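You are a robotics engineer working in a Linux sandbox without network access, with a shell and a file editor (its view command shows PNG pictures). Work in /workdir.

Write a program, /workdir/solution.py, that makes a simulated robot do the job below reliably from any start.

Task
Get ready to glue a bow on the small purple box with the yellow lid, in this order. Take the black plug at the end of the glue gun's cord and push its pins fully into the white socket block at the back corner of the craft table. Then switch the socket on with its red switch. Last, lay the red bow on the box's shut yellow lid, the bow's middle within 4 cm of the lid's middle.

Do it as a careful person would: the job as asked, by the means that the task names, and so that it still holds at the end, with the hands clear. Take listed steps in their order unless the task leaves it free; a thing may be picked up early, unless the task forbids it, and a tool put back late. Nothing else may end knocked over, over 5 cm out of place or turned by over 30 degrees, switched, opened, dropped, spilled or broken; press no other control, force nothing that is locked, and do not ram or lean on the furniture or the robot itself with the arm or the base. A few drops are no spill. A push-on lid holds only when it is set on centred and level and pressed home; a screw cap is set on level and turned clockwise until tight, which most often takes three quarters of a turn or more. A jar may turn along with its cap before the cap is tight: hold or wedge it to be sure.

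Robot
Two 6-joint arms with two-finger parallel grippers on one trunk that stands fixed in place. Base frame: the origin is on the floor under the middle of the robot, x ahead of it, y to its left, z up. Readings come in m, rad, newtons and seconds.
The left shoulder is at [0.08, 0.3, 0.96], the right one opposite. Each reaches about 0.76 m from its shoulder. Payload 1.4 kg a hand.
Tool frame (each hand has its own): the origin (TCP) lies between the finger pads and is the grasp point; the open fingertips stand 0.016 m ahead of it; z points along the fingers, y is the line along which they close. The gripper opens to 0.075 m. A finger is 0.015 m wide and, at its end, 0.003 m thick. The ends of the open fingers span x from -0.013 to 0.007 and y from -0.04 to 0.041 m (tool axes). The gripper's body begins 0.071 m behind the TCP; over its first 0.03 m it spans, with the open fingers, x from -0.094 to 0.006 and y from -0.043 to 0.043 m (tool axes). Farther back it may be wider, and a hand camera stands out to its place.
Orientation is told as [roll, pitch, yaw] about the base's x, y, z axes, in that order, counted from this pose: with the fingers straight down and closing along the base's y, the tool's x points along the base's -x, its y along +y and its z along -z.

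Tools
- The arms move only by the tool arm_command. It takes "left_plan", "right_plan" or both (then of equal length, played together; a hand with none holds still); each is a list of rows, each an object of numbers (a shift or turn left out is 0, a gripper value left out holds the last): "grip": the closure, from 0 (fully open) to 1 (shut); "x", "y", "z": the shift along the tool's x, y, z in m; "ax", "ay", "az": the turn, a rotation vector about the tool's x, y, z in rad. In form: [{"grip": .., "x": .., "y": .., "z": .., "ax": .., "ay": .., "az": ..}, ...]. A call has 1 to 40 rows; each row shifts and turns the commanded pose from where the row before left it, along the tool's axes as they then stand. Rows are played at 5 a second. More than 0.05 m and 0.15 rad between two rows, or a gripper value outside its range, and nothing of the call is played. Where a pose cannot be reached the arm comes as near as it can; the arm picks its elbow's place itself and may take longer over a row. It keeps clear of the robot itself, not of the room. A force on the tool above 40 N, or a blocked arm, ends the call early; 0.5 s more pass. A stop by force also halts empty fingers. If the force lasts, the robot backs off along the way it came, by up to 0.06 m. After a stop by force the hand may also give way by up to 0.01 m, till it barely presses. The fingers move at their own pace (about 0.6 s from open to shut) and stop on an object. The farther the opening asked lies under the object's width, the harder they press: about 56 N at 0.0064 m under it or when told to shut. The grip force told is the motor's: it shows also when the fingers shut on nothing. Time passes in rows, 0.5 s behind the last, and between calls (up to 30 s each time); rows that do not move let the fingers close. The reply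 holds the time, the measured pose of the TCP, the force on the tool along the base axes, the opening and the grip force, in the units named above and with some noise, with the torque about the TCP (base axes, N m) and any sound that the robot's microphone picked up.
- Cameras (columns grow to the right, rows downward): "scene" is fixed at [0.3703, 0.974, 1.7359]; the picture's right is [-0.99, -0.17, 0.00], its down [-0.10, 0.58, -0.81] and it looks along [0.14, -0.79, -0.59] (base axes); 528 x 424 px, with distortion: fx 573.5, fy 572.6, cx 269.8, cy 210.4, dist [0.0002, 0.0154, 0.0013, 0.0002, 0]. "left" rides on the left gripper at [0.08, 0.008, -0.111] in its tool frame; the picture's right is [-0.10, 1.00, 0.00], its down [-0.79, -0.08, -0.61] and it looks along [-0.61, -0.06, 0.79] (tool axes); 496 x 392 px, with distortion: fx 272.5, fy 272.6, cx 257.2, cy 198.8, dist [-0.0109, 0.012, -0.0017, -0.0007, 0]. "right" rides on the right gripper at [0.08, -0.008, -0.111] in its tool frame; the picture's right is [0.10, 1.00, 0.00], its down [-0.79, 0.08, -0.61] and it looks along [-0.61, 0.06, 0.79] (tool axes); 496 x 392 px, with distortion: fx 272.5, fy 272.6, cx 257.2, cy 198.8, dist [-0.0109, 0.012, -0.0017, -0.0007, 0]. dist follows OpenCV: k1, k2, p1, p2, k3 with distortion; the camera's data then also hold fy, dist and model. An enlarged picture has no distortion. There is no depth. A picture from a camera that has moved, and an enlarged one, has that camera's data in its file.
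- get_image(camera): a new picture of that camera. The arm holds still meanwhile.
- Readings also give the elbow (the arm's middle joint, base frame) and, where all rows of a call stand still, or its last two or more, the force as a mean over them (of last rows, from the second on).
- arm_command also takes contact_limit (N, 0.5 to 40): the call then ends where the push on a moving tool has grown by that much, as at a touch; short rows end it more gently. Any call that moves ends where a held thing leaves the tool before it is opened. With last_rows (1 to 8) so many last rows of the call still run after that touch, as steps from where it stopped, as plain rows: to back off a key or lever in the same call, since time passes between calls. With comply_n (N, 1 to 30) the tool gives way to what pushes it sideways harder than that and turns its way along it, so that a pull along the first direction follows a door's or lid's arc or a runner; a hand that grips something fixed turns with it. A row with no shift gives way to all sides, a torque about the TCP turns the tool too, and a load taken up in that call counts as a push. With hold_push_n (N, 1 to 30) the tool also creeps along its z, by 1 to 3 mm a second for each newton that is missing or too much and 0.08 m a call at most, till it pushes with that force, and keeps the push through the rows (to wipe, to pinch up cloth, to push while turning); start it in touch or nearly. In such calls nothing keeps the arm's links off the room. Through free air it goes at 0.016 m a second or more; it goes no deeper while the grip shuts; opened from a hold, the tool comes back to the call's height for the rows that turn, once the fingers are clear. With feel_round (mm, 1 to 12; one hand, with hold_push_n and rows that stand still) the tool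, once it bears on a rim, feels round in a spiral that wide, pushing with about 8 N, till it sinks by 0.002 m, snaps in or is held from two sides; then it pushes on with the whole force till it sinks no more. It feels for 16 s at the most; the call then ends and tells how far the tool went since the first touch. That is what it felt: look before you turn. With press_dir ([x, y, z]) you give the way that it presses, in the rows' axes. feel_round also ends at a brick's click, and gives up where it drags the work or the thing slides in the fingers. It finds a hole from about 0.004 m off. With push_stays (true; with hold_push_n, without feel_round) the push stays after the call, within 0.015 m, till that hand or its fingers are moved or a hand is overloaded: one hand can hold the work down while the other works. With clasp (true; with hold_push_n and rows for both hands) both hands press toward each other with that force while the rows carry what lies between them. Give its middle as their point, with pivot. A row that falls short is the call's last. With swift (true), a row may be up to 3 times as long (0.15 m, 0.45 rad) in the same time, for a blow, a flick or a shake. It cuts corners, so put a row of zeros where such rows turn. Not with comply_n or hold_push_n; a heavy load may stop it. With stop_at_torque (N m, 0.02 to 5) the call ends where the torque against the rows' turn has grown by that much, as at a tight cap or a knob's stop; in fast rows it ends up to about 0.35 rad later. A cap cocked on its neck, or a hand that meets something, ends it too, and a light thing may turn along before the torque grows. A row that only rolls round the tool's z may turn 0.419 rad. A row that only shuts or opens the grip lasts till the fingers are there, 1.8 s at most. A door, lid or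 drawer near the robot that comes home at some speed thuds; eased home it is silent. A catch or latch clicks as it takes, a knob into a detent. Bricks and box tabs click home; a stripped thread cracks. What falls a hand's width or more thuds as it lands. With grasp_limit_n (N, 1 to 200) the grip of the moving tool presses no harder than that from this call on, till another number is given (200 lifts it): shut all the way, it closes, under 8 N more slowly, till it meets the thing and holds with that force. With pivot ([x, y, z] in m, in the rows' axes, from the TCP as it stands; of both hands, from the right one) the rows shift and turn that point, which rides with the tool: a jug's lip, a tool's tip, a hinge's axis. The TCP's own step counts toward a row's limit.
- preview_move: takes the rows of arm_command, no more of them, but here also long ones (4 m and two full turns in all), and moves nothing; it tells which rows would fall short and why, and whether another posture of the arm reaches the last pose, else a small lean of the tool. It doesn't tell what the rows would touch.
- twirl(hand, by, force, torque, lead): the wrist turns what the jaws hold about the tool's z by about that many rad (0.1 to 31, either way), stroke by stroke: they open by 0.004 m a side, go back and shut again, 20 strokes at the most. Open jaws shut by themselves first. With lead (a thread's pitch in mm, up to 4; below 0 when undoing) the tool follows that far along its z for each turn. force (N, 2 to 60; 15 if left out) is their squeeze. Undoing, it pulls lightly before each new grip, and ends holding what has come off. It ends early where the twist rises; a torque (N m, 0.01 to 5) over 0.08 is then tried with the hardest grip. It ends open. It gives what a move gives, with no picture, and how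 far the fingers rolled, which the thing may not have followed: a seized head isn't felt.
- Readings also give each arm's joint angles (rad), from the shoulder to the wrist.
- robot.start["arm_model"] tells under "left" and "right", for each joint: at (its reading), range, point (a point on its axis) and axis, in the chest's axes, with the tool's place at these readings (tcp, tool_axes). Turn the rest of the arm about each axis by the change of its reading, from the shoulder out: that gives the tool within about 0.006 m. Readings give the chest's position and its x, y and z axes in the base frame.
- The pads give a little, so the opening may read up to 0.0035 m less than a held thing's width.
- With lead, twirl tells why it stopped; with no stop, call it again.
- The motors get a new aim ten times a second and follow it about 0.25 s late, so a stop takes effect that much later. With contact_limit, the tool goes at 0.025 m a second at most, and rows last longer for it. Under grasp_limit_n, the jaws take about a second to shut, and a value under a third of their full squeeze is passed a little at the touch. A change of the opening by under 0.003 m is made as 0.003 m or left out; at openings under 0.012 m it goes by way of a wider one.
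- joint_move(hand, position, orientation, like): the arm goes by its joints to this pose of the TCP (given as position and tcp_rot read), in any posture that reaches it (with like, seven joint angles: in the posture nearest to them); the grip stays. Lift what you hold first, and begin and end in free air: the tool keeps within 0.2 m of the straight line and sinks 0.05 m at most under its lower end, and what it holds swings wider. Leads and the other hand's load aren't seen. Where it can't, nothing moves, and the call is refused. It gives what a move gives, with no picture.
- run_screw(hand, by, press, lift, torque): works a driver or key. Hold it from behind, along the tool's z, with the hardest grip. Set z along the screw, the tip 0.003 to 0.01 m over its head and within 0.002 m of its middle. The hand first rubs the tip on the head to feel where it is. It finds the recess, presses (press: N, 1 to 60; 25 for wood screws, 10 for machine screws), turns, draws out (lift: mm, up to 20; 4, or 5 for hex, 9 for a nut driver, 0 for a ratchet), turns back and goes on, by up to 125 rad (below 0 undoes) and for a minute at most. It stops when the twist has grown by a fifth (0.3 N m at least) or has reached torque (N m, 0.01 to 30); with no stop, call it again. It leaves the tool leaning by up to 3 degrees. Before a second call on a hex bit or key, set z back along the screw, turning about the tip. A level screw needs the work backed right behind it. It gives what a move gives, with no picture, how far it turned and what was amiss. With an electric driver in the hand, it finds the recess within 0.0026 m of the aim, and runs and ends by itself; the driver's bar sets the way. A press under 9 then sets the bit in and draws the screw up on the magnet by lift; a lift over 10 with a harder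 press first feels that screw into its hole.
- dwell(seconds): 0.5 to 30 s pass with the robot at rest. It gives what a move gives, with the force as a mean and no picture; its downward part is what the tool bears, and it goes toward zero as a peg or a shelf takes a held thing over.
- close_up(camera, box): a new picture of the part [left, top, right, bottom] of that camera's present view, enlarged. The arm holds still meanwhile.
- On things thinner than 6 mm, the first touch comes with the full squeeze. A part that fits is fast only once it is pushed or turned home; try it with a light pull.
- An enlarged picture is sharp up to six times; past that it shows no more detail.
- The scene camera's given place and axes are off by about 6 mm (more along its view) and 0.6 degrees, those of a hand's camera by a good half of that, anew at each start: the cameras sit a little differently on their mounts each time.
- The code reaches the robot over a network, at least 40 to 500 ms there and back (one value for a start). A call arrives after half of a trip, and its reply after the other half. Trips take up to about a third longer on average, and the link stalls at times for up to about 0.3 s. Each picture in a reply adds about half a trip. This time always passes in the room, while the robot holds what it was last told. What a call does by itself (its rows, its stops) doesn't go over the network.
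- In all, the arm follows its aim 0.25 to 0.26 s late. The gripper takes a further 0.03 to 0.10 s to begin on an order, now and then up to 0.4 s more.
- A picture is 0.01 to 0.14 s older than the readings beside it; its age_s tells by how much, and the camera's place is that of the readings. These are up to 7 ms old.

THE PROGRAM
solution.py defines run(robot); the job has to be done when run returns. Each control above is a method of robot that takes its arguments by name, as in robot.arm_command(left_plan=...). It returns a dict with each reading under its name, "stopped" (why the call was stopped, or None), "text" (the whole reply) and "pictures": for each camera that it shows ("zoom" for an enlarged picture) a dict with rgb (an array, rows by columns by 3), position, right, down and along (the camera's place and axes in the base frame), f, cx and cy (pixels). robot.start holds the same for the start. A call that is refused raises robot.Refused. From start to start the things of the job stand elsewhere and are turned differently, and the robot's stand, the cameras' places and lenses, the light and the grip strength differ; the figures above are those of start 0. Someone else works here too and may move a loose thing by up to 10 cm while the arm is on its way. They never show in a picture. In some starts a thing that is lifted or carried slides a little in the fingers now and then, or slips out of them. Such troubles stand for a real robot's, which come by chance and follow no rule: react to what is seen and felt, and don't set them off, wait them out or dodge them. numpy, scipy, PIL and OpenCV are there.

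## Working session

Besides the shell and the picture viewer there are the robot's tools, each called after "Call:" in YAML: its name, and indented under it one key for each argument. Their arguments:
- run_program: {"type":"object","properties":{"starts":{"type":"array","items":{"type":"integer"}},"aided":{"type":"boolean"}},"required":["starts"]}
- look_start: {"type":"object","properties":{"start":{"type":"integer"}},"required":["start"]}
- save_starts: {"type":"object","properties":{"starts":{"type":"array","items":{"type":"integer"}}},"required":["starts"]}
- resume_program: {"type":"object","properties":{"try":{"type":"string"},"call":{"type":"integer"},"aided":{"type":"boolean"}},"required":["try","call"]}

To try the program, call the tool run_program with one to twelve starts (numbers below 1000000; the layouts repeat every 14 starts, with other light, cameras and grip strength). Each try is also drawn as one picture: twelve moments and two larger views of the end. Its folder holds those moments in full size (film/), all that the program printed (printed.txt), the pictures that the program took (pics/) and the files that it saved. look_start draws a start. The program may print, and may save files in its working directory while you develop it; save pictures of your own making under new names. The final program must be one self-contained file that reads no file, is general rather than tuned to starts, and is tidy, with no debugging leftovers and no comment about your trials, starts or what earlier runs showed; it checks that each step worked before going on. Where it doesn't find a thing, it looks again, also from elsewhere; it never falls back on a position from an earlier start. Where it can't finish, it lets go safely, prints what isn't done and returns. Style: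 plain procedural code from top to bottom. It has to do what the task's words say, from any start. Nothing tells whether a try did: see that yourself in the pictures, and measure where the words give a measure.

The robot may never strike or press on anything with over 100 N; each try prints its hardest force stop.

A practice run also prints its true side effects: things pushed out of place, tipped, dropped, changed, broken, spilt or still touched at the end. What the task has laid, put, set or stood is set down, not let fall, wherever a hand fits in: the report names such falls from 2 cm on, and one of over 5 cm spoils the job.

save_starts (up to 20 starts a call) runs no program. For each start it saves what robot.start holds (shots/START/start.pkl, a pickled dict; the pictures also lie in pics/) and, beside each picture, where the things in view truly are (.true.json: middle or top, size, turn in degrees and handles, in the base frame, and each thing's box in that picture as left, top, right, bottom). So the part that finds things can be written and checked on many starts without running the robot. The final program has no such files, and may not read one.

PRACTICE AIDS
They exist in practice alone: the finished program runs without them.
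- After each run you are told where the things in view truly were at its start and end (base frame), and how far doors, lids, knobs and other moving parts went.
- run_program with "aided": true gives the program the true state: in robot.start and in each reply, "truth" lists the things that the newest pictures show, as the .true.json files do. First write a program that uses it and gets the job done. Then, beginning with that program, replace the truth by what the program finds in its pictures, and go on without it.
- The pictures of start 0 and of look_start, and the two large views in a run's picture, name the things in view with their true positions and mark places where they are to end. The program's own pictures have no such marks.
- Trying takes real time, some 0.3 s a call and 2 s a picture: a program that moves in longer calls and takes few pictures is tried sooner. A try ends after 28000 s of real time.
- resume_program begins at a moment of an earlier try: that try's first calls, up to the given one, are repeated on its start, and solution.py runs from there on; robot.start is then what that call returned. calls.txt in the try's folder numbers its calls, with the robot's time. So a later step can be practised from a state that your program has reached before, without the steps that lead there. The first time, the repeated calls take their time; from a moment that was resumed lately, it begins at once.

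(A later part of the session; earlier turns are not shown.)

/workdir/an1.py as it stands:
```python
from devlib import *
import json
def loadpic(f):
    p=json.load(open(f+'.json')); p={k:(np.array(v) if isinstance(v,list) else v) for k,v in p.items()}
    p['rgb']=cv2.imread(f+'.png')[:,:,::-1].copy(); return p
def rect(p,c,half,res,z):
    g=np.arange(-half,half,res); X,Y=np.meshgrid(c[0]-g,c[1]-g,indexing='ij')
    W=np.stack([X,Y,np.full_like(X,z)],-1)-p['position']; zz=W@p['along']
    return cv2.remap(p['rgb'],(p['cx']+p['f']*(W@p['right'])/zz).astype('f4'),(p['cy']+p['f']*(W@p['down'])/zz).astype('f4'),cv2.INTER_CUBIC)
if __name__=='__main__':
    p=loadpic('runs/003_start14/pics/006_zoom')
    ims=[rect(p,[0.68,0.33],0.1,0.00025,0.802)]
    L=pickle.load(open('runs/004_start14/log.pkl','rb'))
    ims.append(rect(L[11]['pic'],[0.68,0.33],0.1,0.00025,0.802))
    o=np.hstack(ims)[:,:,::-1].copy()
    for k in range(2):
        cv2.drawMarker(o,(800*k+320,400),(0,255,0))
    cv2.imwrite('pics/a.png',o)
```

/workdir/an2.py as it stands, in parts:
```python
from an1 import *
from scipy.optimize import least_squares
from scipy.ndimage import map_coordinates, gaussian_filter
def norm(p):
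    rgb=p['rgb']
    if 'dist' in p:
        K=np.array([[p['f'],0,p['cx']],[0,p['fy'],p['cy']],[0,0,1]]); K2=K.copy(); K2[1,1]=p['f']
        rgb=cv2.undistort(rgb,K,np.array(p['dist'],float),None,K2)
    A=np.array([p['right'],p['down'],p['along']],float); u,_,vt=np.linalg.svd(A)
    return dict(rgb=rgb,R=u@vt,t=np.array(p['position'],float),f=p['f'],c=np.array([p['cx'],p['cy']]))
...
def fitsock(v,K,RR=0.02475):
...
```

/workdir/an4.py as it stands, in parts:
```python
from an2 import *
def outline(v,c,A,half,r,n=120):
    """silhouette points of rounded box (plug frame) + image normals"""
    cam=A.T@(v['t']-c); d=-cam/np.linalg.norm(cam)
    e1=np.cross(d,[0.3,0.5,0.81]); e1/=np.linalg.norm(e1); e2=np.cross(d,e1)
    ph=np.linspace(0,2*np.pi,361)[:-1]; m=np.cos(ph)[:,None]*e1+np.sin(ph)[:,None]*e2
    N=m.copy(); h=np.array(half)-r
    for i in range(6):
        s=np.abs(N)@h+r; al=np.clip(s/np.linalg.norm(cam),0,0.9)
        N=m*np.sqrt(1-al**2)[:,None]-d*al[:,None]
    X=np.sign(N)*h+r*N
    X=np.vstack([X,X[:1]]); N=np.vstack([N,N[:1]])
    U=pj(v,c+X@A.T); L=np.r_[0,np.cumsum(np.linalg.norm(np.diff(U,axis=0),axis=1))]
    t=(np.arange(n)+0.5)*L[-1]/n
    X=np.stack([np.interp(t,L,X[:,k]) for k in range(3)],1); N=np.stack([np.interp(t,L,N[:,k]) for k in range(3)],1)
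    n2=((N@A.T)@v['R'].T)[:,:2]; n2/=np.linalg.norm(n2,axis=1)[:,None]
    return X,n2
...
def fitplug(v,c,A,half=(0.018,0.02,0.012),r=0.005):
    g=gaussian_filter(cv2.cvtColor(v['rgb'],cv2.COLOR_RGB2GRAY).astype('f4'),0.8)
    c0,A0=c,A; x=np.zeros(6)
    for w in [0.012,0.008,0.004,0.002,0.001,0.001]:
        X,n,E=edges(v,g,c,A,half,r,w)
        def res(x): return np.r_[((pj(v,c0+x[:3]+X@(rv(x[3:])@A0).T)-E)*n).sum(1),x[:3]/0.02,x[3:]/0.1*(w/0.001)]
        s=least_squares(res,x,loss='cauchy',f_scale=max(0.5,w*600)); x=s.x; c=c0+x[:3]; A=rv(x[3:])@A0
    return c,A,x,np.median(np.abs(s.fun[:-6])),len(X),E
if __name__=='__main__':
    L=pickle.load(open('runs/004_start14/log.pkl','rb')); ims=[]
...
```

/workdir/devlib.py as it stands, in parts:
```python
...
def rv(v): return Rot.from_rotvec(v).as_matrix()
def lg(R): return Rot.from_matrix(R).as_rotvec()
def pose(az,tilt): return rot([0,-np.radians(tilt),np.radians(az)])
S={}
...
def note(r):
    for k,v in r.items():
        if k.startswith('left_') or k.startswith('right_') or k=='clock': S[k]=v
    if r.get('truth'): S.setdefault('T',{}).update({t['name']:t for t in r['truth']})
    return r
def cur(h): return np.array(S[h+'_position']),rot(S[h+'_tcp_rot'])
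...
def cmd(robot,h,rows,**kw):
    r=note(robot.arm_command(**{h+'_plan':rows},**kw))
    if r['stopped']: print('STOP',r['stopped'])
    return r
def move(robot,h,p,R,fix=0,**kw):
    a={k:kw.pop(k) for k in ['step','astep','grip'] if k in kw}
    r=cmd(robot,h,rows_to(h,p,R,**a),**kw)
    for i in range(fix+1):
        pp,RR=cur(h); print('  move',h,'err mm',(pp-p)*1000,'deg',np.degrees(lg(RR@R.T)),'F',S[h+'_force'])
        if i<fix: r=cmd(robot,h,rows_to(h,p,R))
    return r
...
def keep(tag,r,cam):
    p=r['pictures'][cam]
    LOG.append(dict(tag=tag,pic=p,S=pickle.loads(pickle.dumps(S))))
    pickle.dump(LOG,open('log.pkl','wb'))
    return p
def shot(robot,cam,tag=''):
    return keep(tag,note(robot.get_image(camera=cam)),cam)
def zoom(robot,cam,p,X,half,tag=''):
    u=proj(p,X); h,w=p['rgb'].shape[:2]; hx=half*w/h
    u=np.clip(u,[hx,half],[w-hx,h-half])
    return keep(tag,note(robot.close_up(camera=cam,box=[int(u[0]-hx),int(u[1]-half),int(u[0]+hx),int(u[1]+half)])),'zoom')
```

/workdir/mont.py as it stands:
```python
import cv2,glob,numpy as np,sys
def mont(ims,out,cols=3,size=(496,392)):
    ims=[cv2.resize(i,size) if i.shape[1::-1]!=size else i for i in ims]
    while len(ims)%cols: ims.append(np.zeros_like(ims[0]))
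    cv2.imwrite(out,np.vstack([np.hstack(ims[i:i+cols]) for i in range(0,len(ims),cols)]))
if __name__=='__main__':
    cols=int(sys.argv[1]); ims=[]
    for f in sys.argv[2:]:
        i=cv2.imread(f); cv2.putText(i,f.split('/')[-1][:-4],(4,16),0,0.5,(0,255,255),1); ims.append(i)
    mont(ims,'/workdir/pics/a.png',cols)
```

View /workdir/pics/a.png

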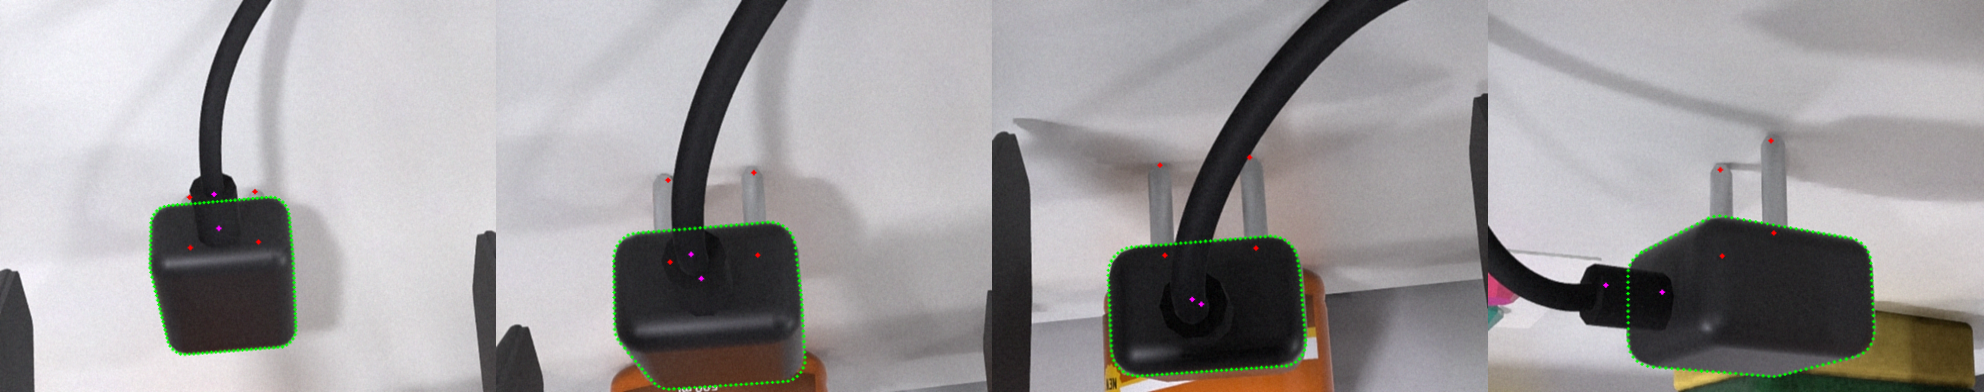

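```bash
cd /workdir; python3 - <<'E'
s=open('devlib.py').read()
a2=open('an2.py').read(); a4=open('an4.py').read()
s+=a2[a2.index('from scipy.optimize'):a2.index("if __name__")]
s+=a4[a4.index('def outline'):a4.index("if __name__")].replace('r=0.005','r=0.006')
s+='''
DD=[rv(np.radians([-2.1,2.6,0.8])),np.array([0,0,-0.01])]
def tview(pic):
    v=norm(pic); p,_=cur('left'); D,d=DD
    return dict(v,R=v['R']@D.T,t=p+d+D@(v['t']-p))
def tpose():
    p,R=cur('left'); return p+DD[1],DD[0]@R
def tmove(robot,p,R,**kw): return move(robot,'left',np.array(p)-DD[1],DD[0].T@R,**kw)
def tzoom(robot,X,half,tag):
    p,R=tpose(); Xt=R.T@(X-p)-[0.08,0.008,-0.111]
    c=np.array([[-0.10,1,0],[-0.79,-0.08,-0.61],[-0.61,-0.06,0.79]])@Xt
    u=np.array([257.2,198.8])+272.5*c[:2]/c[2]; half=half*272.5/c[2]; hx=half*496/392
    u=np.clip(u,[hx,half],[496-hx,392-half])
    return tview(keep(tag,note(robot.close_up(camera='left',box=[int(u[0]-hx),int(u[1]-half),int(u[0]+hx),int(u[1]+half)])),'zoom'))
def recal(v,K):
    w,x,rms,hr=fitsock(v,K); p,_=tpose(); pr,_=cur('left')
    DD[0]=rv(x[:3])@DD[0]; DD[1]=w['t']+rv(x[:3])@(p-v['t'])-pr
    print('recal',np.degrees(lg(DD[0])),DD[1]*1000,rms,hr); return w
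'''
open('devlib2.py','w').write(s)
E
cat > body.py <<'E'
def run(robot):
    note(robot.start); T=S['T']
    c=np.array(T['glue gun plug']['centre'])+[0,0,0.01]; yaw=T['glue gun plug']['yaw']; A=rv([0,0,np.radians(yaw)])
    K=np.array(T['table socket']['centre'])+[0,0,0.011]
    note(robot.arm_command(left_plan=[{'z':-0.03}]*3,right_plan=[{'z':-0.03}]*3))
    az=(yaw+90+110)%180-110; TILT=40
    tmove(robot,c+[-0.05,0.05,0.12],pose(az,TILT))
    for back in [0.07,0.035,0.035,0.0,0.0,0.0]:
        R=pose(az,TILT); f=np.array([np.cos(np.radians(az)),np.sin(np.radians(az)),0])
        g=c-0.005*f+[0,0,0.005]
        tmove(robot,g+back*(np.array([0,0,0.8])-0.6*f),R,fix=1 if back else 0)
        v=tzoom(robot,c,0.04,'plugz'); c,A,x,med,n,E=fitplug(v,c,A)
        az=(np.degrees(np.arctan2(A[1,0],A[0,0]))+90+110)%180-110
        p,R=tpose(); print('plug',c,np.degrees(lg(A)),med,n,'in tool',R.T@(c-p)*1000)
    r=cmd(robot,'left',[{'grip':1.0}]); print(r['left_finger_gap'],r['left_finger_force'])
    p0,R0_=tpose(); ct=R0_.T@(c-p0); At=R0_.T@A
    shot(robot,'left'); v=tzoom(robot,c,0.04,'held'); print(S['T']['glue gun plug'])
    tmove(robot,p0+[0,0,0.08],R0_)
    p,R=tpose(); v=tzoom(robot,p+R@ct,0.04,'held'); print(S['T']['glue gun plug'],p+R@ct)
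    shot(robot,'scene')
    tmove(robot,[0.58,0.22,0.93],pose(0,TILT))
    tmove(robot,K+[-0.005,0,0.1],pose(0,TILT))
    tmove(robot,K+[-0.005,0,0.06],pose(0,TILT),fix=1)
    shot(robot,'left'); v=tzoom(robot,K+[0,0,0.02],0.05,'hover'); print(S['T']['glue gun plug'])
    p=shot(robot,'scene'); zoom(robot,'scene',p,K+[0,0,0.02],40)
E
cat devlib2.py body.py > solution.py
```

```text
(no output)
```

Call:
run_program:
  starts: [14]
  aided: true

```text
start 14: the program ran to its end; ended at 28 s after 31 calls; force stops 0; side effects: glue gun plug is still touched; picture: runs/006_start14/film.png
truly, at the start (base frame, m): glue gun plug middle [0.576, 0.032, 0.841], turned -101.0 degrees; table socket middle [0.68, 0.35, 0.791], turned -90.0 degrees; socket switch middle [0.68, 0.282, 0.803], turned to -11.0 degrees (shut -11.0, open 11.0); bow middle [0.523, -0.25, 0.825], turned 162.0 degrees; keepsake box middle [0.516, -0.433, 0.882], turned 171.0 degrees; glue gun cord middle [0.324, 0.332, 0.78]; ink pad middle [0.415, -0.2, 0.827], turned -93.0 degrees; hot glue stick middle [0.54, 0.47, 0.867], slid to 0.0 (shut 0.0, open 0.049); rubber stamp middle [0.42, -0.1, 0.851], turned -82.0 degrees; keepsake box drawer middle [0.519, -0.415, 0.842], slid to 0.0 (shut 0.0, open 0.095); keepsake box lid middle [0.517, -0.429, 0.948], turned to -0.0 degrees (shut 0.0, open 110.0); glue gun middle [0.54, 0.554, 0.815], turned 90.0 degrees; glue gun trigger middle [0.54, 0.547, 0.807], turned to -0.0 degrees (shut 0.0, open 24.0); top craft chest drawer middle [0.502, -0.18, 0.697], slid to 0.0 (shut 0.0, open 0.353); stick-on gem middle [0.545, -0.13, 0.825], turned -90.0 degrees; backing card middle [0.545, -0.107, 0.82], turned -90.0 degrees
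truly, at the end (base frame, m): glue gun plug middle [0.678, 0.352, 0.847], turned -90.0 degrees; table socket middle [0.68, 0.35, 0.791], turned -90.0 degrees; socket switch middle [0.68, 0.282, 0.803], turned to -11.0 degrees (shut -11.0, open 11.0); bow middle [0.523, -0.25, 0.825], turned 162.0 degrees; keepsake box middle [0.516, -0.433, 0.882], turned 171.0 degrees; hot glue stick middle [0.54, 0.47, 0.867], slid to 0.0 (shut 0.0, open 0.049); ink pad middle [0.415, -0.2, 0.827], turned -93.0 degrees; glue gun middle [0.54, 0.554, 0.815], turned 90.0 degrees; bead jar middle [0.72, 0.12, 0.866], turned -90.0 degrees; bead jar lid middle [0.72, 0.12, 0.909], turned -90.0 degrees; keepsake box lid middle [0.517, -0.429, 0.948], turned to -0.0 degrees (shut 0.0, open 110.0); bow middle [0.716, 0.58, 0.765], turned -81.0 degrees; rubber stamp middle [0.42, -0.1, 0.851], turned -82.0 degrees; keepsake box drawer middle [0.519, -0.415, 0.842], slid to 0.0 (shut 0.0, open 0.095); stick-on gem middle [0.545, -0.13, 0.825], turned -90.0 degrees; glue gun cord middle [0.353, 0.414, 0.774]
truly, parts that move: socket switch turns from -11 (shut) to 11 (open) degrees: -11 at the start, -11 to -11 on the way, -11 at the end; hot glue stick slides from 0 (shut) to 49 (open) mm: 0 at the start, 0 to 0 on the way, 0 at the end; keepsake box drawer slides from 0 (shut) to 95 (open) mm: 0 at the start, 0 to 0 on the way, 0 at the end; keepsake box lid turns from 0 (shut) to 110 (open) degrees: -0 at the start, -0 to -0 on the way, -0 at the end; glue gun trigger turns from 0 (shut) to 24 (open) degrees: -0 at the start, -0 to -0 on the way, -0 at the end; top craft chest drawer slides from 0 (shut) to 353 (open) mm: 0 at the start, 0 to 0 on the way, 0 at the end; small spray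 bottle trigger turns from 0 (shut) to 20 (open) degrees: -0 at the start, -0 to -0 on the way, -0 at the end
t err mm [-0.3  2.9  8.8] deg [-0.2606 -0.7923  0.3826] F [-2.1, 0.7, 0.6]
  move left err mm [-0.2635 -0.368   2.2   ] deg [ 0.0133 -0.0339 -0.6861] F [0.4, 1.9, 0.0]
  move left err mm [ 0.9365 -0.568  -0.1   ] deg [-0.0689 -0.0132 -0.0753] F [-6.4, 4.4, -1.1]
plug [0.5764 0.0215 0.8516] [  -1.2045   -2.2051 -100.4004] 0.30530302283791216 110 in tool [ 1.7083 -9.7351 77.3007]
  move left err mm [0.5434 1.214  0.8768] deg [ 0.0133 -0.1242  0.2334] F [-9.2, 7.3, -0.8]
  move left err mm [0.6434 0.114  1.4768] deg [-0.     -0.18    0.2334] F [-4.6, 3.7, -0.4]
plug [0.5743 0.0222 0.8541] [  7.908  -13.8875 -99.7795] 0.4181197854623646 66 in tool [ 2.8932  0.0191 39.3798]
  move left err mm [ 2.4221 -2.0391 -1.8407] deg [-0.0373 -0.2988  0.1532] F [0.3, 0.0, 1.4]
  move left err mm [-2.3779  0.9609 -9.4407] deg [0.5959 0.6664 0.1522] F [4.2, -2.3, -0.8]
plug [0.5737 0.023  0.8568] [ 16.1053 -22.8007 -98.0169] 0.4311168834782743 73 in tool [-8.2601 -0.0602 33.7838]
  move left err mm [-0.6918 -4.21   13.8484] deg [-0.851  -0.9109 -0.2525] F [5.2, -3.6, 1.5]
plug [0.5746 0.0257 0.8557] [ 13.7432 -20.9453 -98.5149] 0.5705916504911985 72 in tool [ 9.044   7.3251 18.4622]
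  move left err mm [-0.1794  0.7758  1.145 ] deg [-0.1495 -0.0833  0.2009] F [-1.3, 0.5, 1.8]
plug [0.5755 0.0258 0.8533] [   3.6883   -8.6958 -100.0656] 0.30605479300647936 83 in tool [ 0.7402 -0.522  10.5256]
  move left err mm [-2.2034  1.6239 -4.1733] deg [0.6179 0.5541 0.04  ] F [-3.6, 2.0, 1.0]
plug [0.5757 0.0258 0.8527] [  -0.3748   -4.0863 -100.6751] 0.2381803209588178 86 in tool [-5.0044 -1.1867  5.9609]
0.035 55.7
{'name': 'glue gun plug', 'centre': [0.577, 0.035, 0.842], 'size': [0.036, 0.04, 0.043], 'yaw': -101.0, 'tilt': 3, 'foot_top_z': [0.819, 0.865]}
  move left err mm [  0.9   0.6 -17.1] deg [0.8698 1.4935 0.127 ] F [-2.4, 1.6, -2.5]
{'name': 'glue gun plug', 'centre': [0.576, 0.035, 0.904], 'size': [0.036, 0.04, 0.043], 'yaw': -101.0, 'tilt': 5, 'foot_top_z': [0.88, 0.927]} [0.5766 0.0264 0.9154]
  move left err mm [ 0.1 -0.7  0.7] deg [-0.2064  0.276  -0.0809] F [2.3, 0.0, -0.7]
  move left err mm [ 0.3  0.9 11.4] deg [-0.3988 -1.4379  0.4855] F [-12.4, -1.2, -3.4]
  move left err mm [-0.9  1.2  3.9] deg [-0.0559 -0.1323 -0.1557] F [2.1, -0.5, 1.8]
  move left err mm [-1.5 -0.5 -3.6] deg [-0.0286  0.44   -0.1555] F [-15.0, -2.0, -1.1]
{'name': 'glue gun plug', 'centre': [0.678, 0.352, 0.847], 'size': [0.036, 0.04, 0.043], 'yaw': -90.0, 'tilt': 1, 'foot_top_z': [0.825, 0.869]}
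```

```bash
cd /workdir; tail -12 runs/006_start14/calls.txt; python3 mont.py 4 $(ls runs/006_start14/pics/*.png | grep -v 000_ | tail -12)
```

```text
20 18.4 s close_up
21 19.9 s arm_command
22 20.1 s close_up
23 20.5 s get_image
24 22.8 s arm_command
25 24.7 s arm_command
26 25.9 s arm_command
27 26.8 s arm_command
28 27.1 s get_image
29 27.5 s close_up
30 27.9 s get_image
31 28.2 s close_up
```

View /workdir/pics/a.png

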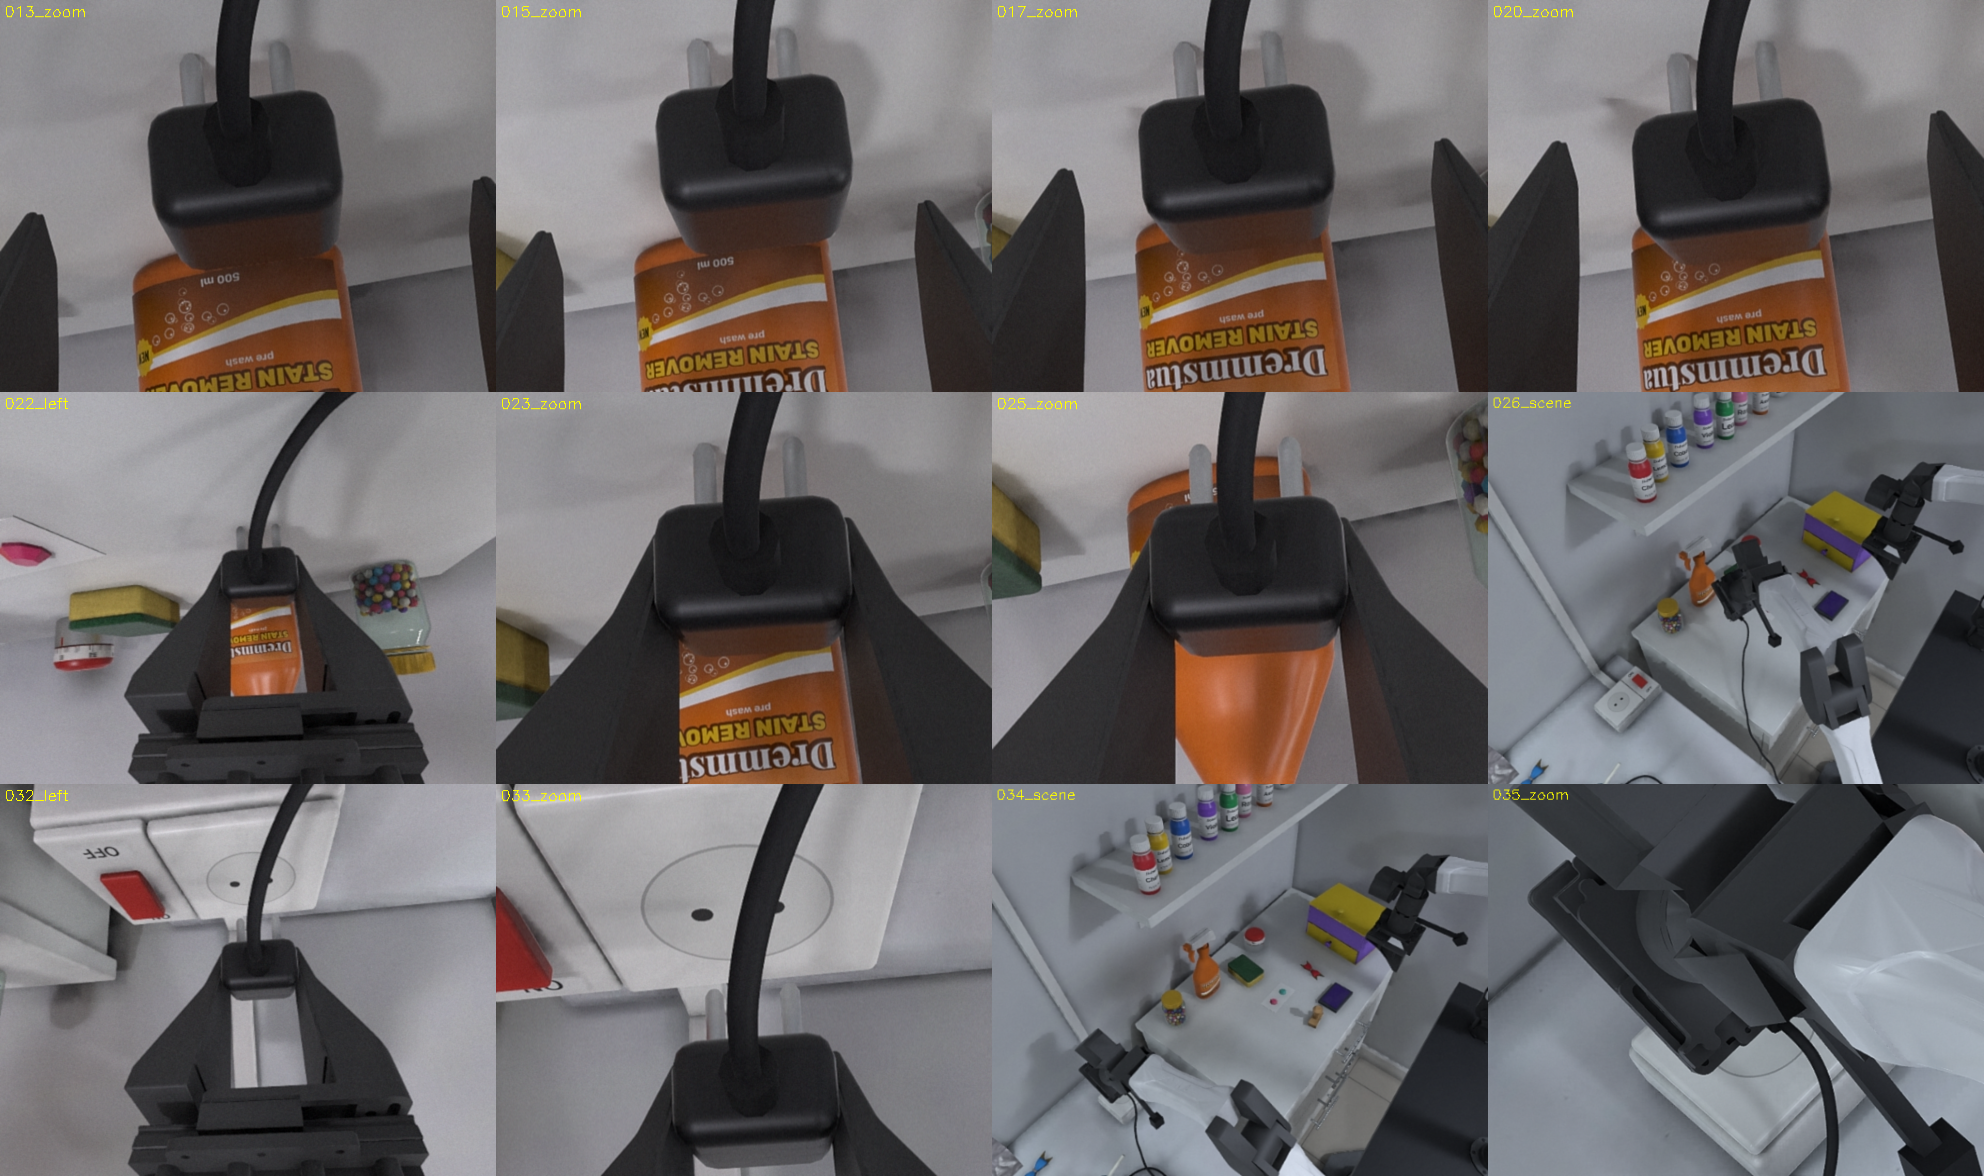

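```bash
cd /workdir; cat > body.py <<'E'
def run(robot):
    r=note(robot.dwell(seconds=0.5)); K=np.array([0.68,0.35,0.802])
    p,R=tpose()
    tmove(robot,p+[0,0,-0.018],R)
    v=tzoom(robot,K+[0,0,0.02],0.04,'hover'); print(S['T']['glue gun plug'])
    p,R=tpose()
    r=cmd(robot,'left',[{}]*10,hold_push_n=20,feel_round=5,press_dir=list(R.T@[0,0,-1])); print(r['text'][:900])
    v=tzoom(robot,K+[0,0,0.02],0.04,'in'); print(S['T']['glue gun plug'])
    r=cmd(robot,'left',[{}]*10,hold_push_n=30,press_dir=list(R.T@[0,0,-1])); print(r['text'][:600])
    v=tzoom(robot,K+[0,0,0.02],0.04,'in'); print(S['T']['glue gun plug'])
    r=cmd(robot,'left',[{'grip':0.2}]); print(r['text'][:300])
    v=tzoom(robot,K+[0,0,0.02],0.04,'in'); print(S['T']['glue gun plug'])
    p,R=tpose(); tmove(robot,p+[-0.03,0,0.05],R)
    v=tzoom(robot,K+[0,0,0.01],0.04,'in'); print(S['T']['glue gun plug'])
E
cat devlib2.py body.py > solution.py
```

```text
(no output)
```

Call:
resume_program:
  try: "006_start14"
  call: 31
  aided: true

```text
start 14: the program ran to its end; ended at 43 s after 11 calls; force stops 1, the hardest at 40 N; side effects: none; picture: runs/007_start14/film.png
truly, at the start (base frame, m): glue gun plug middle [0.576, 0.032, 0.841], turned -101.0 degrees; table socket middle [0.68, 0.35, 0.791], turned -90.0 degrees; socket switch middle [0.68, 0.282, 0.803], turned to -11.0 degrees (shut -11.0, open 11.0); bow middle [0.523, -0.25, 0.825], turned 162.0 degrees; keepsake box middle [0.516, -0.433, 0.882], turned 171.0 degrees; glue gun cord middle [0.324, 0.332, 0.78]; ink pad middle [0.415, -0.2, 0.827], turned -93.0 degrees; hot glue stick middle [0.54, 0.47, 0.867], slid to 0.0 (shut 0.0, open 0.049); rubber stamp middle [0.42, -0.1, 0.851], turned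 -82.0 degrees; keepsake box drawer middle [0.519, -0.415, 0.842], slid to 0.0 (shut 0.0, open 0.095); keepsake box lid middle [0.517, -0.429, 0.948], turned to -0.0 degrees (shut 0.0, open 110.0); glue gun middle [0.54, 0.554, 0.815], turned 90.0 degrees; glue gun trigger middle [0.54, 0.547, 0.807], turned to -0.0 degrees (shut 0.0, open 24.0); top craft chest drawer middle [0.502, -0.18, 0.697], slid to 0.0 (shut 0.0, open 0.353); stick-on gem middle [0.545, -0.13, 0.825], turned -90.0 degrees; backing card middle [0.545, -0.107, 0.82], turned -90.0 degrees
truly, at the end (base frame, m): glue gun plug middle [0.732, 0.359, 0.803], turned -82.0 degrees; table socket middle [0.68, 0.35, 0.791], turned -90.0 degrees; socket switch middle [0.68, 0.282, 0.803], turned to -11.0 degrees (shut -11.0, open 11.0); bow middle [0.523, -0.25, 0.825], turned 162.0 degrees; keepsake box middle [0.516, -0.433, 0.882], turned 171.0 degrees; hot glue stick middle [0.54, 0.47, 0.867], slid to 0.0 (shut 0.0, open 0.049); ink pad middle [0.415, -0.2, 0.827], turned -93.0 degrees; glue gun middle [0.54, 0.554, 0.815], turned 90.0 degrees; bead jar middle [0.72, 0.12, 0.866], turned -90.0 degrees; bow middle [0.716, 0.58, 0.765], turned -81.0 degrees; bead jar lid middle [0.72, 0.12, 0.909], turned -90.0 degrees; glue gun trigger middle [0.54, 0.547, 0.807], turned to -0.0 degrees (shut 0.0, open 24.0); keepsake box lid middle [0.517, -0.429, 0.948], turned to -0.0 degrees (shut 0.0, open 110.0); rubber stamp middle [0.42, -0.1, 0.851], turned -82.0 degrees; keepsake box drawer middle [0.519, -0.415, 0.842], slid to 0.0 (shut 0.0, open 0.095); bow middle [0.671, 0.63, 0.765], turned -88.0 degrees
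truly, parts that move: socket switch turns from -11 (shut) to 11 (open) degrees: -11 at the start, -11 to -11 on the way, -11 at the end; hot glue stick slides from 0 (shut) to 49 (open) mm: 0 at the start, 0 to 0 on the way, 0 at the end; keepsake box drawer slides from 0 (shut) to 95 (open) mm: 0 at the start, 0 to 0 on the way, 0 at the end; keepsake box lid turns from 0 (shut) to 110 (open) degrees: -0 at the start, -0 to -0 on the way, -0 at the end; glue gun trigger turns from 0 (shut) to 24 (open) degrees: -0 at the start, -0 to -0 on the way, -0 at the end; top craft chest drawer slides from 0 (shut) to 353 (open) mm: 0 at the start, 0 to 0 on the way, 0 at the end; small spray bottle trigger turns from 0 (shut) to 20 (open) degrees: -0 at the start, -0 to -0 on the way, -0 at the end
: [-0.61, 0.1, 5.33]
left_ft_torque: [-0.11, 0.11, 0.05]
left_finger_gap: 0.035
left_finger_force: 55.7
left_joint angles: [-0.089, 1.005, 0.0, 1.098, 0.145, 1.527, -0.099]
left_elbow: [0.3019, 0.3211, 1.1011]
right_position: [0.3062, -0.2998, 0.9735]
right_tcp_rot: [0.007, 0.005, 0.004]
right_force: [-0.7, -0.7, -1.5]
right_mean force: [-0.06, -0.31, -1.15]
right_ft_torque: [-0.01, -0.03, 0.02]
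right_finger_gap: 0.0749
right_finger_force: 0.1
right_joint angles: [-0.002, 0.073, 0.0, 1.777, 1.299, 1.564, -0.005]
right_elbow: [0.0991, -0.2999, 1.2231]
left joints allow a turn about the tool's z of: [1.92, -2.094]
the left tool went since the first touch: [0.0122, 0.0009, -0.0007]
chest position: [-0.0003, 0.0001, 0.96]
chest axes: [[1.0, 0.0, 0.0002], [0.0, 
{'name': 'glue gun plug', 'centre': [0.71, 0.355, 0.823], 'size': [0.036, 0.04, 0.043], 'yaw': -90.0, 'tilt': 9, 'foot_top_z': [0.799, 0.848]}
clock: 40.0
left_position: [0.7234, 0.3557, 0.8262]
left_tcp_rot: [0.098, -0.984, -0.091]
left_force: [-8.1, -0.4, 11.9]
left_mean force: [-6.32, -0.81, 10.99]
left_ft_torque: [-0.21, 0.39, -0.02]
left_finger_gap: 0.035
left_finger_force: 55.6
left_joint angles: [-0.091, 1.084, 0.0, 1.084, -0.012, 1.517, -0.099]
left_elbow: [0.3119, 0.3229, 1.0842]
right_position: [0.3063, -0.2998, 0.9736]
right_tcp_rot: [0.007, 0.005, 0.004]
right_force: [0.8, -0.7, -1.2]
right_mean force: [0.17, -0.63, -1.35]
right_ft_torque: [-0.01, 0.0, 0.02]
right_finger_gap: 0.0749
right_finger_force: 0.1
right_joint ang
{'name': 'glue gun plug', 'centre': [0.734, 0.356, 0.81], 'size': [0.036, 0.04, 0.043], 'yaw': -91.0, 'tilt': 14, 'foot_top_z': [0.784, 0.836]}
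STOP stopped in row 1 (left hand): the force on the tool passed its limit at 40 N (the readings are from after the stop); the commanded pose is now the measured one
clock: 41.4
left_position: [0.7231, 0.357, 0.8223]
left_tcp_rot: [0.087, -0.986, -0.078]
left_force: [5.1, 1.5, -1.1]
left_mean force: [-7.64, -0.44, 13.55]
left_ft_torque: [-0.06, -0.13, -0.01]
left_finger_gap: 0.0502
left_finger_force: 0.5
left_joint angles: [-0.094, 1.089, 0.0, 1.091, -0.024, 1.5
{'name': 'glue gun plug', 'centre': [0.732, 0.359, 0.803], 'size': [0.036, 0.04, 0.043], 'yaw': -82.0, 'tilt': 10, 'foot_top_z': [0.777, 0.828]}
  move left err mm [ -1.2  -1.  -11.5] deg [ 0.1017  1.7162 -0.0473] F [2.9, -0.4, 0.0]
{'name': 'glue gun plug', 'centre': [0.732, 0.359, 0.803], 'size': [0.036, 0.04, 0.043], 'yaw': -82.0, 'tilt': 10, 'foot_top_z': [0.777, 0.828]}
```

```bash
cd /workdir; d=$(ls -d runs/* | tail -1); cat $d/printed.txt; python3 mont.py 3 $(ls $d/pics/*zoom.png | tail -5)
```

```text
  move left err mm [2.5 0.3 4.8] deg [ 0.0618 -0.462   0.02  ] F [1.6, 0.6, 2.1]
{'name': 'glue gun plug', 'centre': [0.681, 0.352, 0.834], 'size': [0.036, 0.04, 0.043], 'yaw': -90.0, 'tilt': 1, 'foot_top_z': [0.812, 0.856]}
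clock: 36.8
left_position: [0.7021, 0.3542, 0.8435]
left_tcp_rot: [0.08, -0.892, -0.072]
left_force: [9.0, -0.2, 7.0]
left_mean force: [-0.61, 0.1, 5.33]
left_ft_torque: [-0.11, 0.11, 0.05]
left_finger_gap: 0.035
left_finger_force: 55.7
left_joint angles: [-0.089, 1.005, 0.0, 1.098, 0.145, 1.527, -0.099]
left_elbow: [0.3019, 0.3211, 1.1011]
right_position: [0.3062, -0.2998, 0.9735]
right_tcp_rot: [0.007, 0.005, 0.004]
right_force: [-0.7, -0.7, -1.5]
right_mean force: [-0.06, -0.31, -1.15]
right_ft_torque: [-0.01, -0.03, 0.02]
right_finger_gap: 0.0749
right_finger_force: 0.1
right_joint angles: [-0.002, 0.073, 0.0, 1.777, 1.299, 1.564, -0.005]
right_elbow: [0.0991, -0.2999, 1.2231]
left joints allow a turn about the tool's z of: [1.92, -2.094]
the left tool went since the first touch: [0.0122, 0.0009, -0.0007]
chest position: [-0.0003, 0.0001, 0.96]
chest axes: [[1.0, 0.0, 0.0002], [0.0, 
{'name': 'glue gun plug', 'centre': [0.71, 0.355, 0.823], 'size': [0.036, 0.04, 0.043], 'yaw': -90.0, 'tilt': 9, 'foot_top_z': [0.799, 0.848]}
clock: 40.0
left_position: [0.7234, 0.3557, 0.8262]
left_tcp_rot: [0.098, -0.984, -0.091]
left_force: [-8.1, -0.4, 11.9]
left_mean force: [-6.32, -0.81, 10.99]
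left_ft_torque: [-0.21, 0.39, -0.02]
left_finger_gap: 0.035
left_finger_force: 55.6
left_joint angles: [-0.091, 1.084, 0.0, 1.084, -0.012, 1.517, -0.099]
left_elbow: [0.3119, 0.3229, 1.0842]
right_position: [0.3063, -0.2998, 0.9736]
right_tcp_rot: [0.007, 0.005, 0.004]
right_force: [0.8, -0.7, -1.2]
right_mean force: [0.17, -0.63, -1.35]
right_ft_torque: [-0.01, 0.0, 0.02]
right_finger_gap: 0.0749
right_finger_force: 0.1
right_joint ang
{'name': 'glue gun plug', 'centre': [0.734, 0.356, 0.81], 'size': [0.036, 0.04, 0.043], 'yaw': -91.0, 'tilt': 14, 'foot_top_z': [0.784, 0.836]}
STOP stopped in row 1 (left hand): the force on the tool passed its limit at 40 N (the readings are from after the stop); the commanded pose is now the measured one
clock: 41.4
left_position: [0.7231, 0.357, 0.8223]
left_tcp_rot: [0.087, -0.986, -0.078]
left_force: [5.1, 1.5, -1.1]
left_mean force: [-7.64, -0.44, 13.55]
left_ft_torque: [-0.06, -0.13, -0.01]
left_finger_gap: 0.0502
left_finger_force: 0.5
left_joint angles: [-0.094, 1.089, 0.0, 1.091, -0.024, 1.5
{'name': 'glue gun plug', 'centre': [0.732, 0.359, 0.803], 'size': [0.036, 0.04, 0.043], 'yaw': -82.0, 'tilt': 10, 'foot_top_z': [0.777, 0.828]}
  move left err mm [ -1.2  -1.  -11.5] deg [ 0.1017  1.7162 -0.0473] F [2.9, -0.4, 0.0]
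{'name': 'glue gun plug', 'centre': [0.732, 0.359, 0.803], 'size': [0.036, 0.04, 0.043], 'yaw': -82.0, 'tilt': 10, 'foot_top_z': [0.777, 0.828]}
```

View /workdir/pics/a.png

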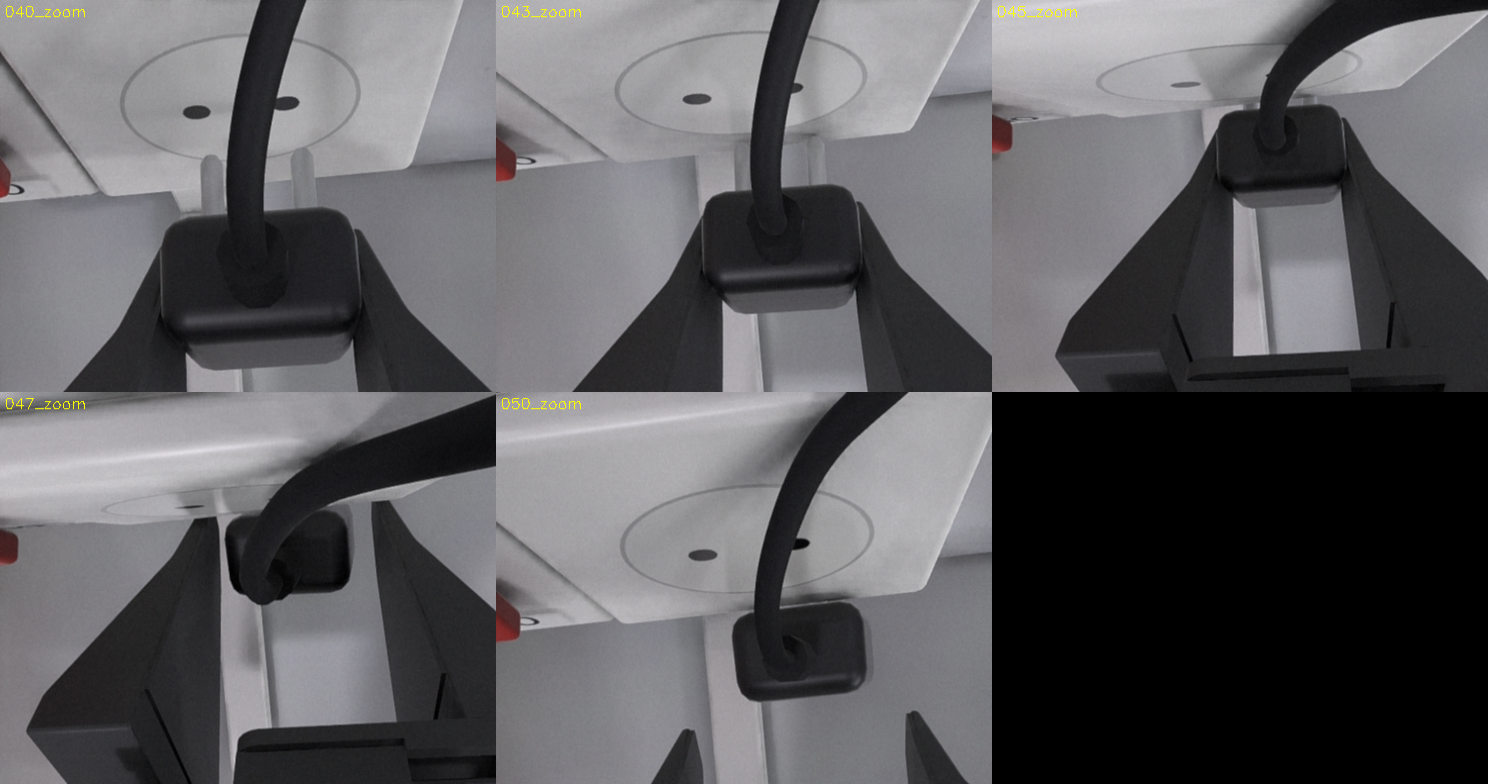

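```bash
cd /workdir
python3 - <<'E'
import pickle,numpy as np,cv2
ims=[]
for s in [3,4,11,2]:
    d=pickle.load(open(f'/workdir/shots/{s}/start.pkl','rb'))
    im=cv2.resize(d['pictures']['scene']['rgb'][:,:,::-1],None,fx=1.8,fy=1.8,interpolation=cv2.INTER_CUBIC)
    import sys; sys.path.insert(0,'/workdir')
    from an2 import norm,pj
    v=norm(d['pictures']['scene']); sx,sy={3:(.63,.35),4:(.68,.4),11:(.63,.35),2:(.63,.35)}[s]
    def line(a,b,col):
        u=(pj(v,np.array([a,b])+[sx,sy,0])+0.5)*1.8; cv2.line(im,tuple(np.int32(u[0])),tuple(np.int32(u[1])),col,1)
    for (x0,x1,y0,y1,z,col) in [(-0.04,0.12,-0.88,-0.18,1.25,(0,255,0)),(-0.33,0.10,-0.93,-0.13,0.82,(0,0,255))]:
        P=[(x0,y0,z),(x1,y0,z),(x1,y1,z),(x0,y1,z)]
        for i in range(4): line(P[i],P[(i+1)%4],col)
    ims.append(im)
cv2.imwrite('/workdir/pics/a.png',np.vstack([np.hstack(ims[:2]),np.hstack(ims[2:])]))
E
```

```text
(no output)
```

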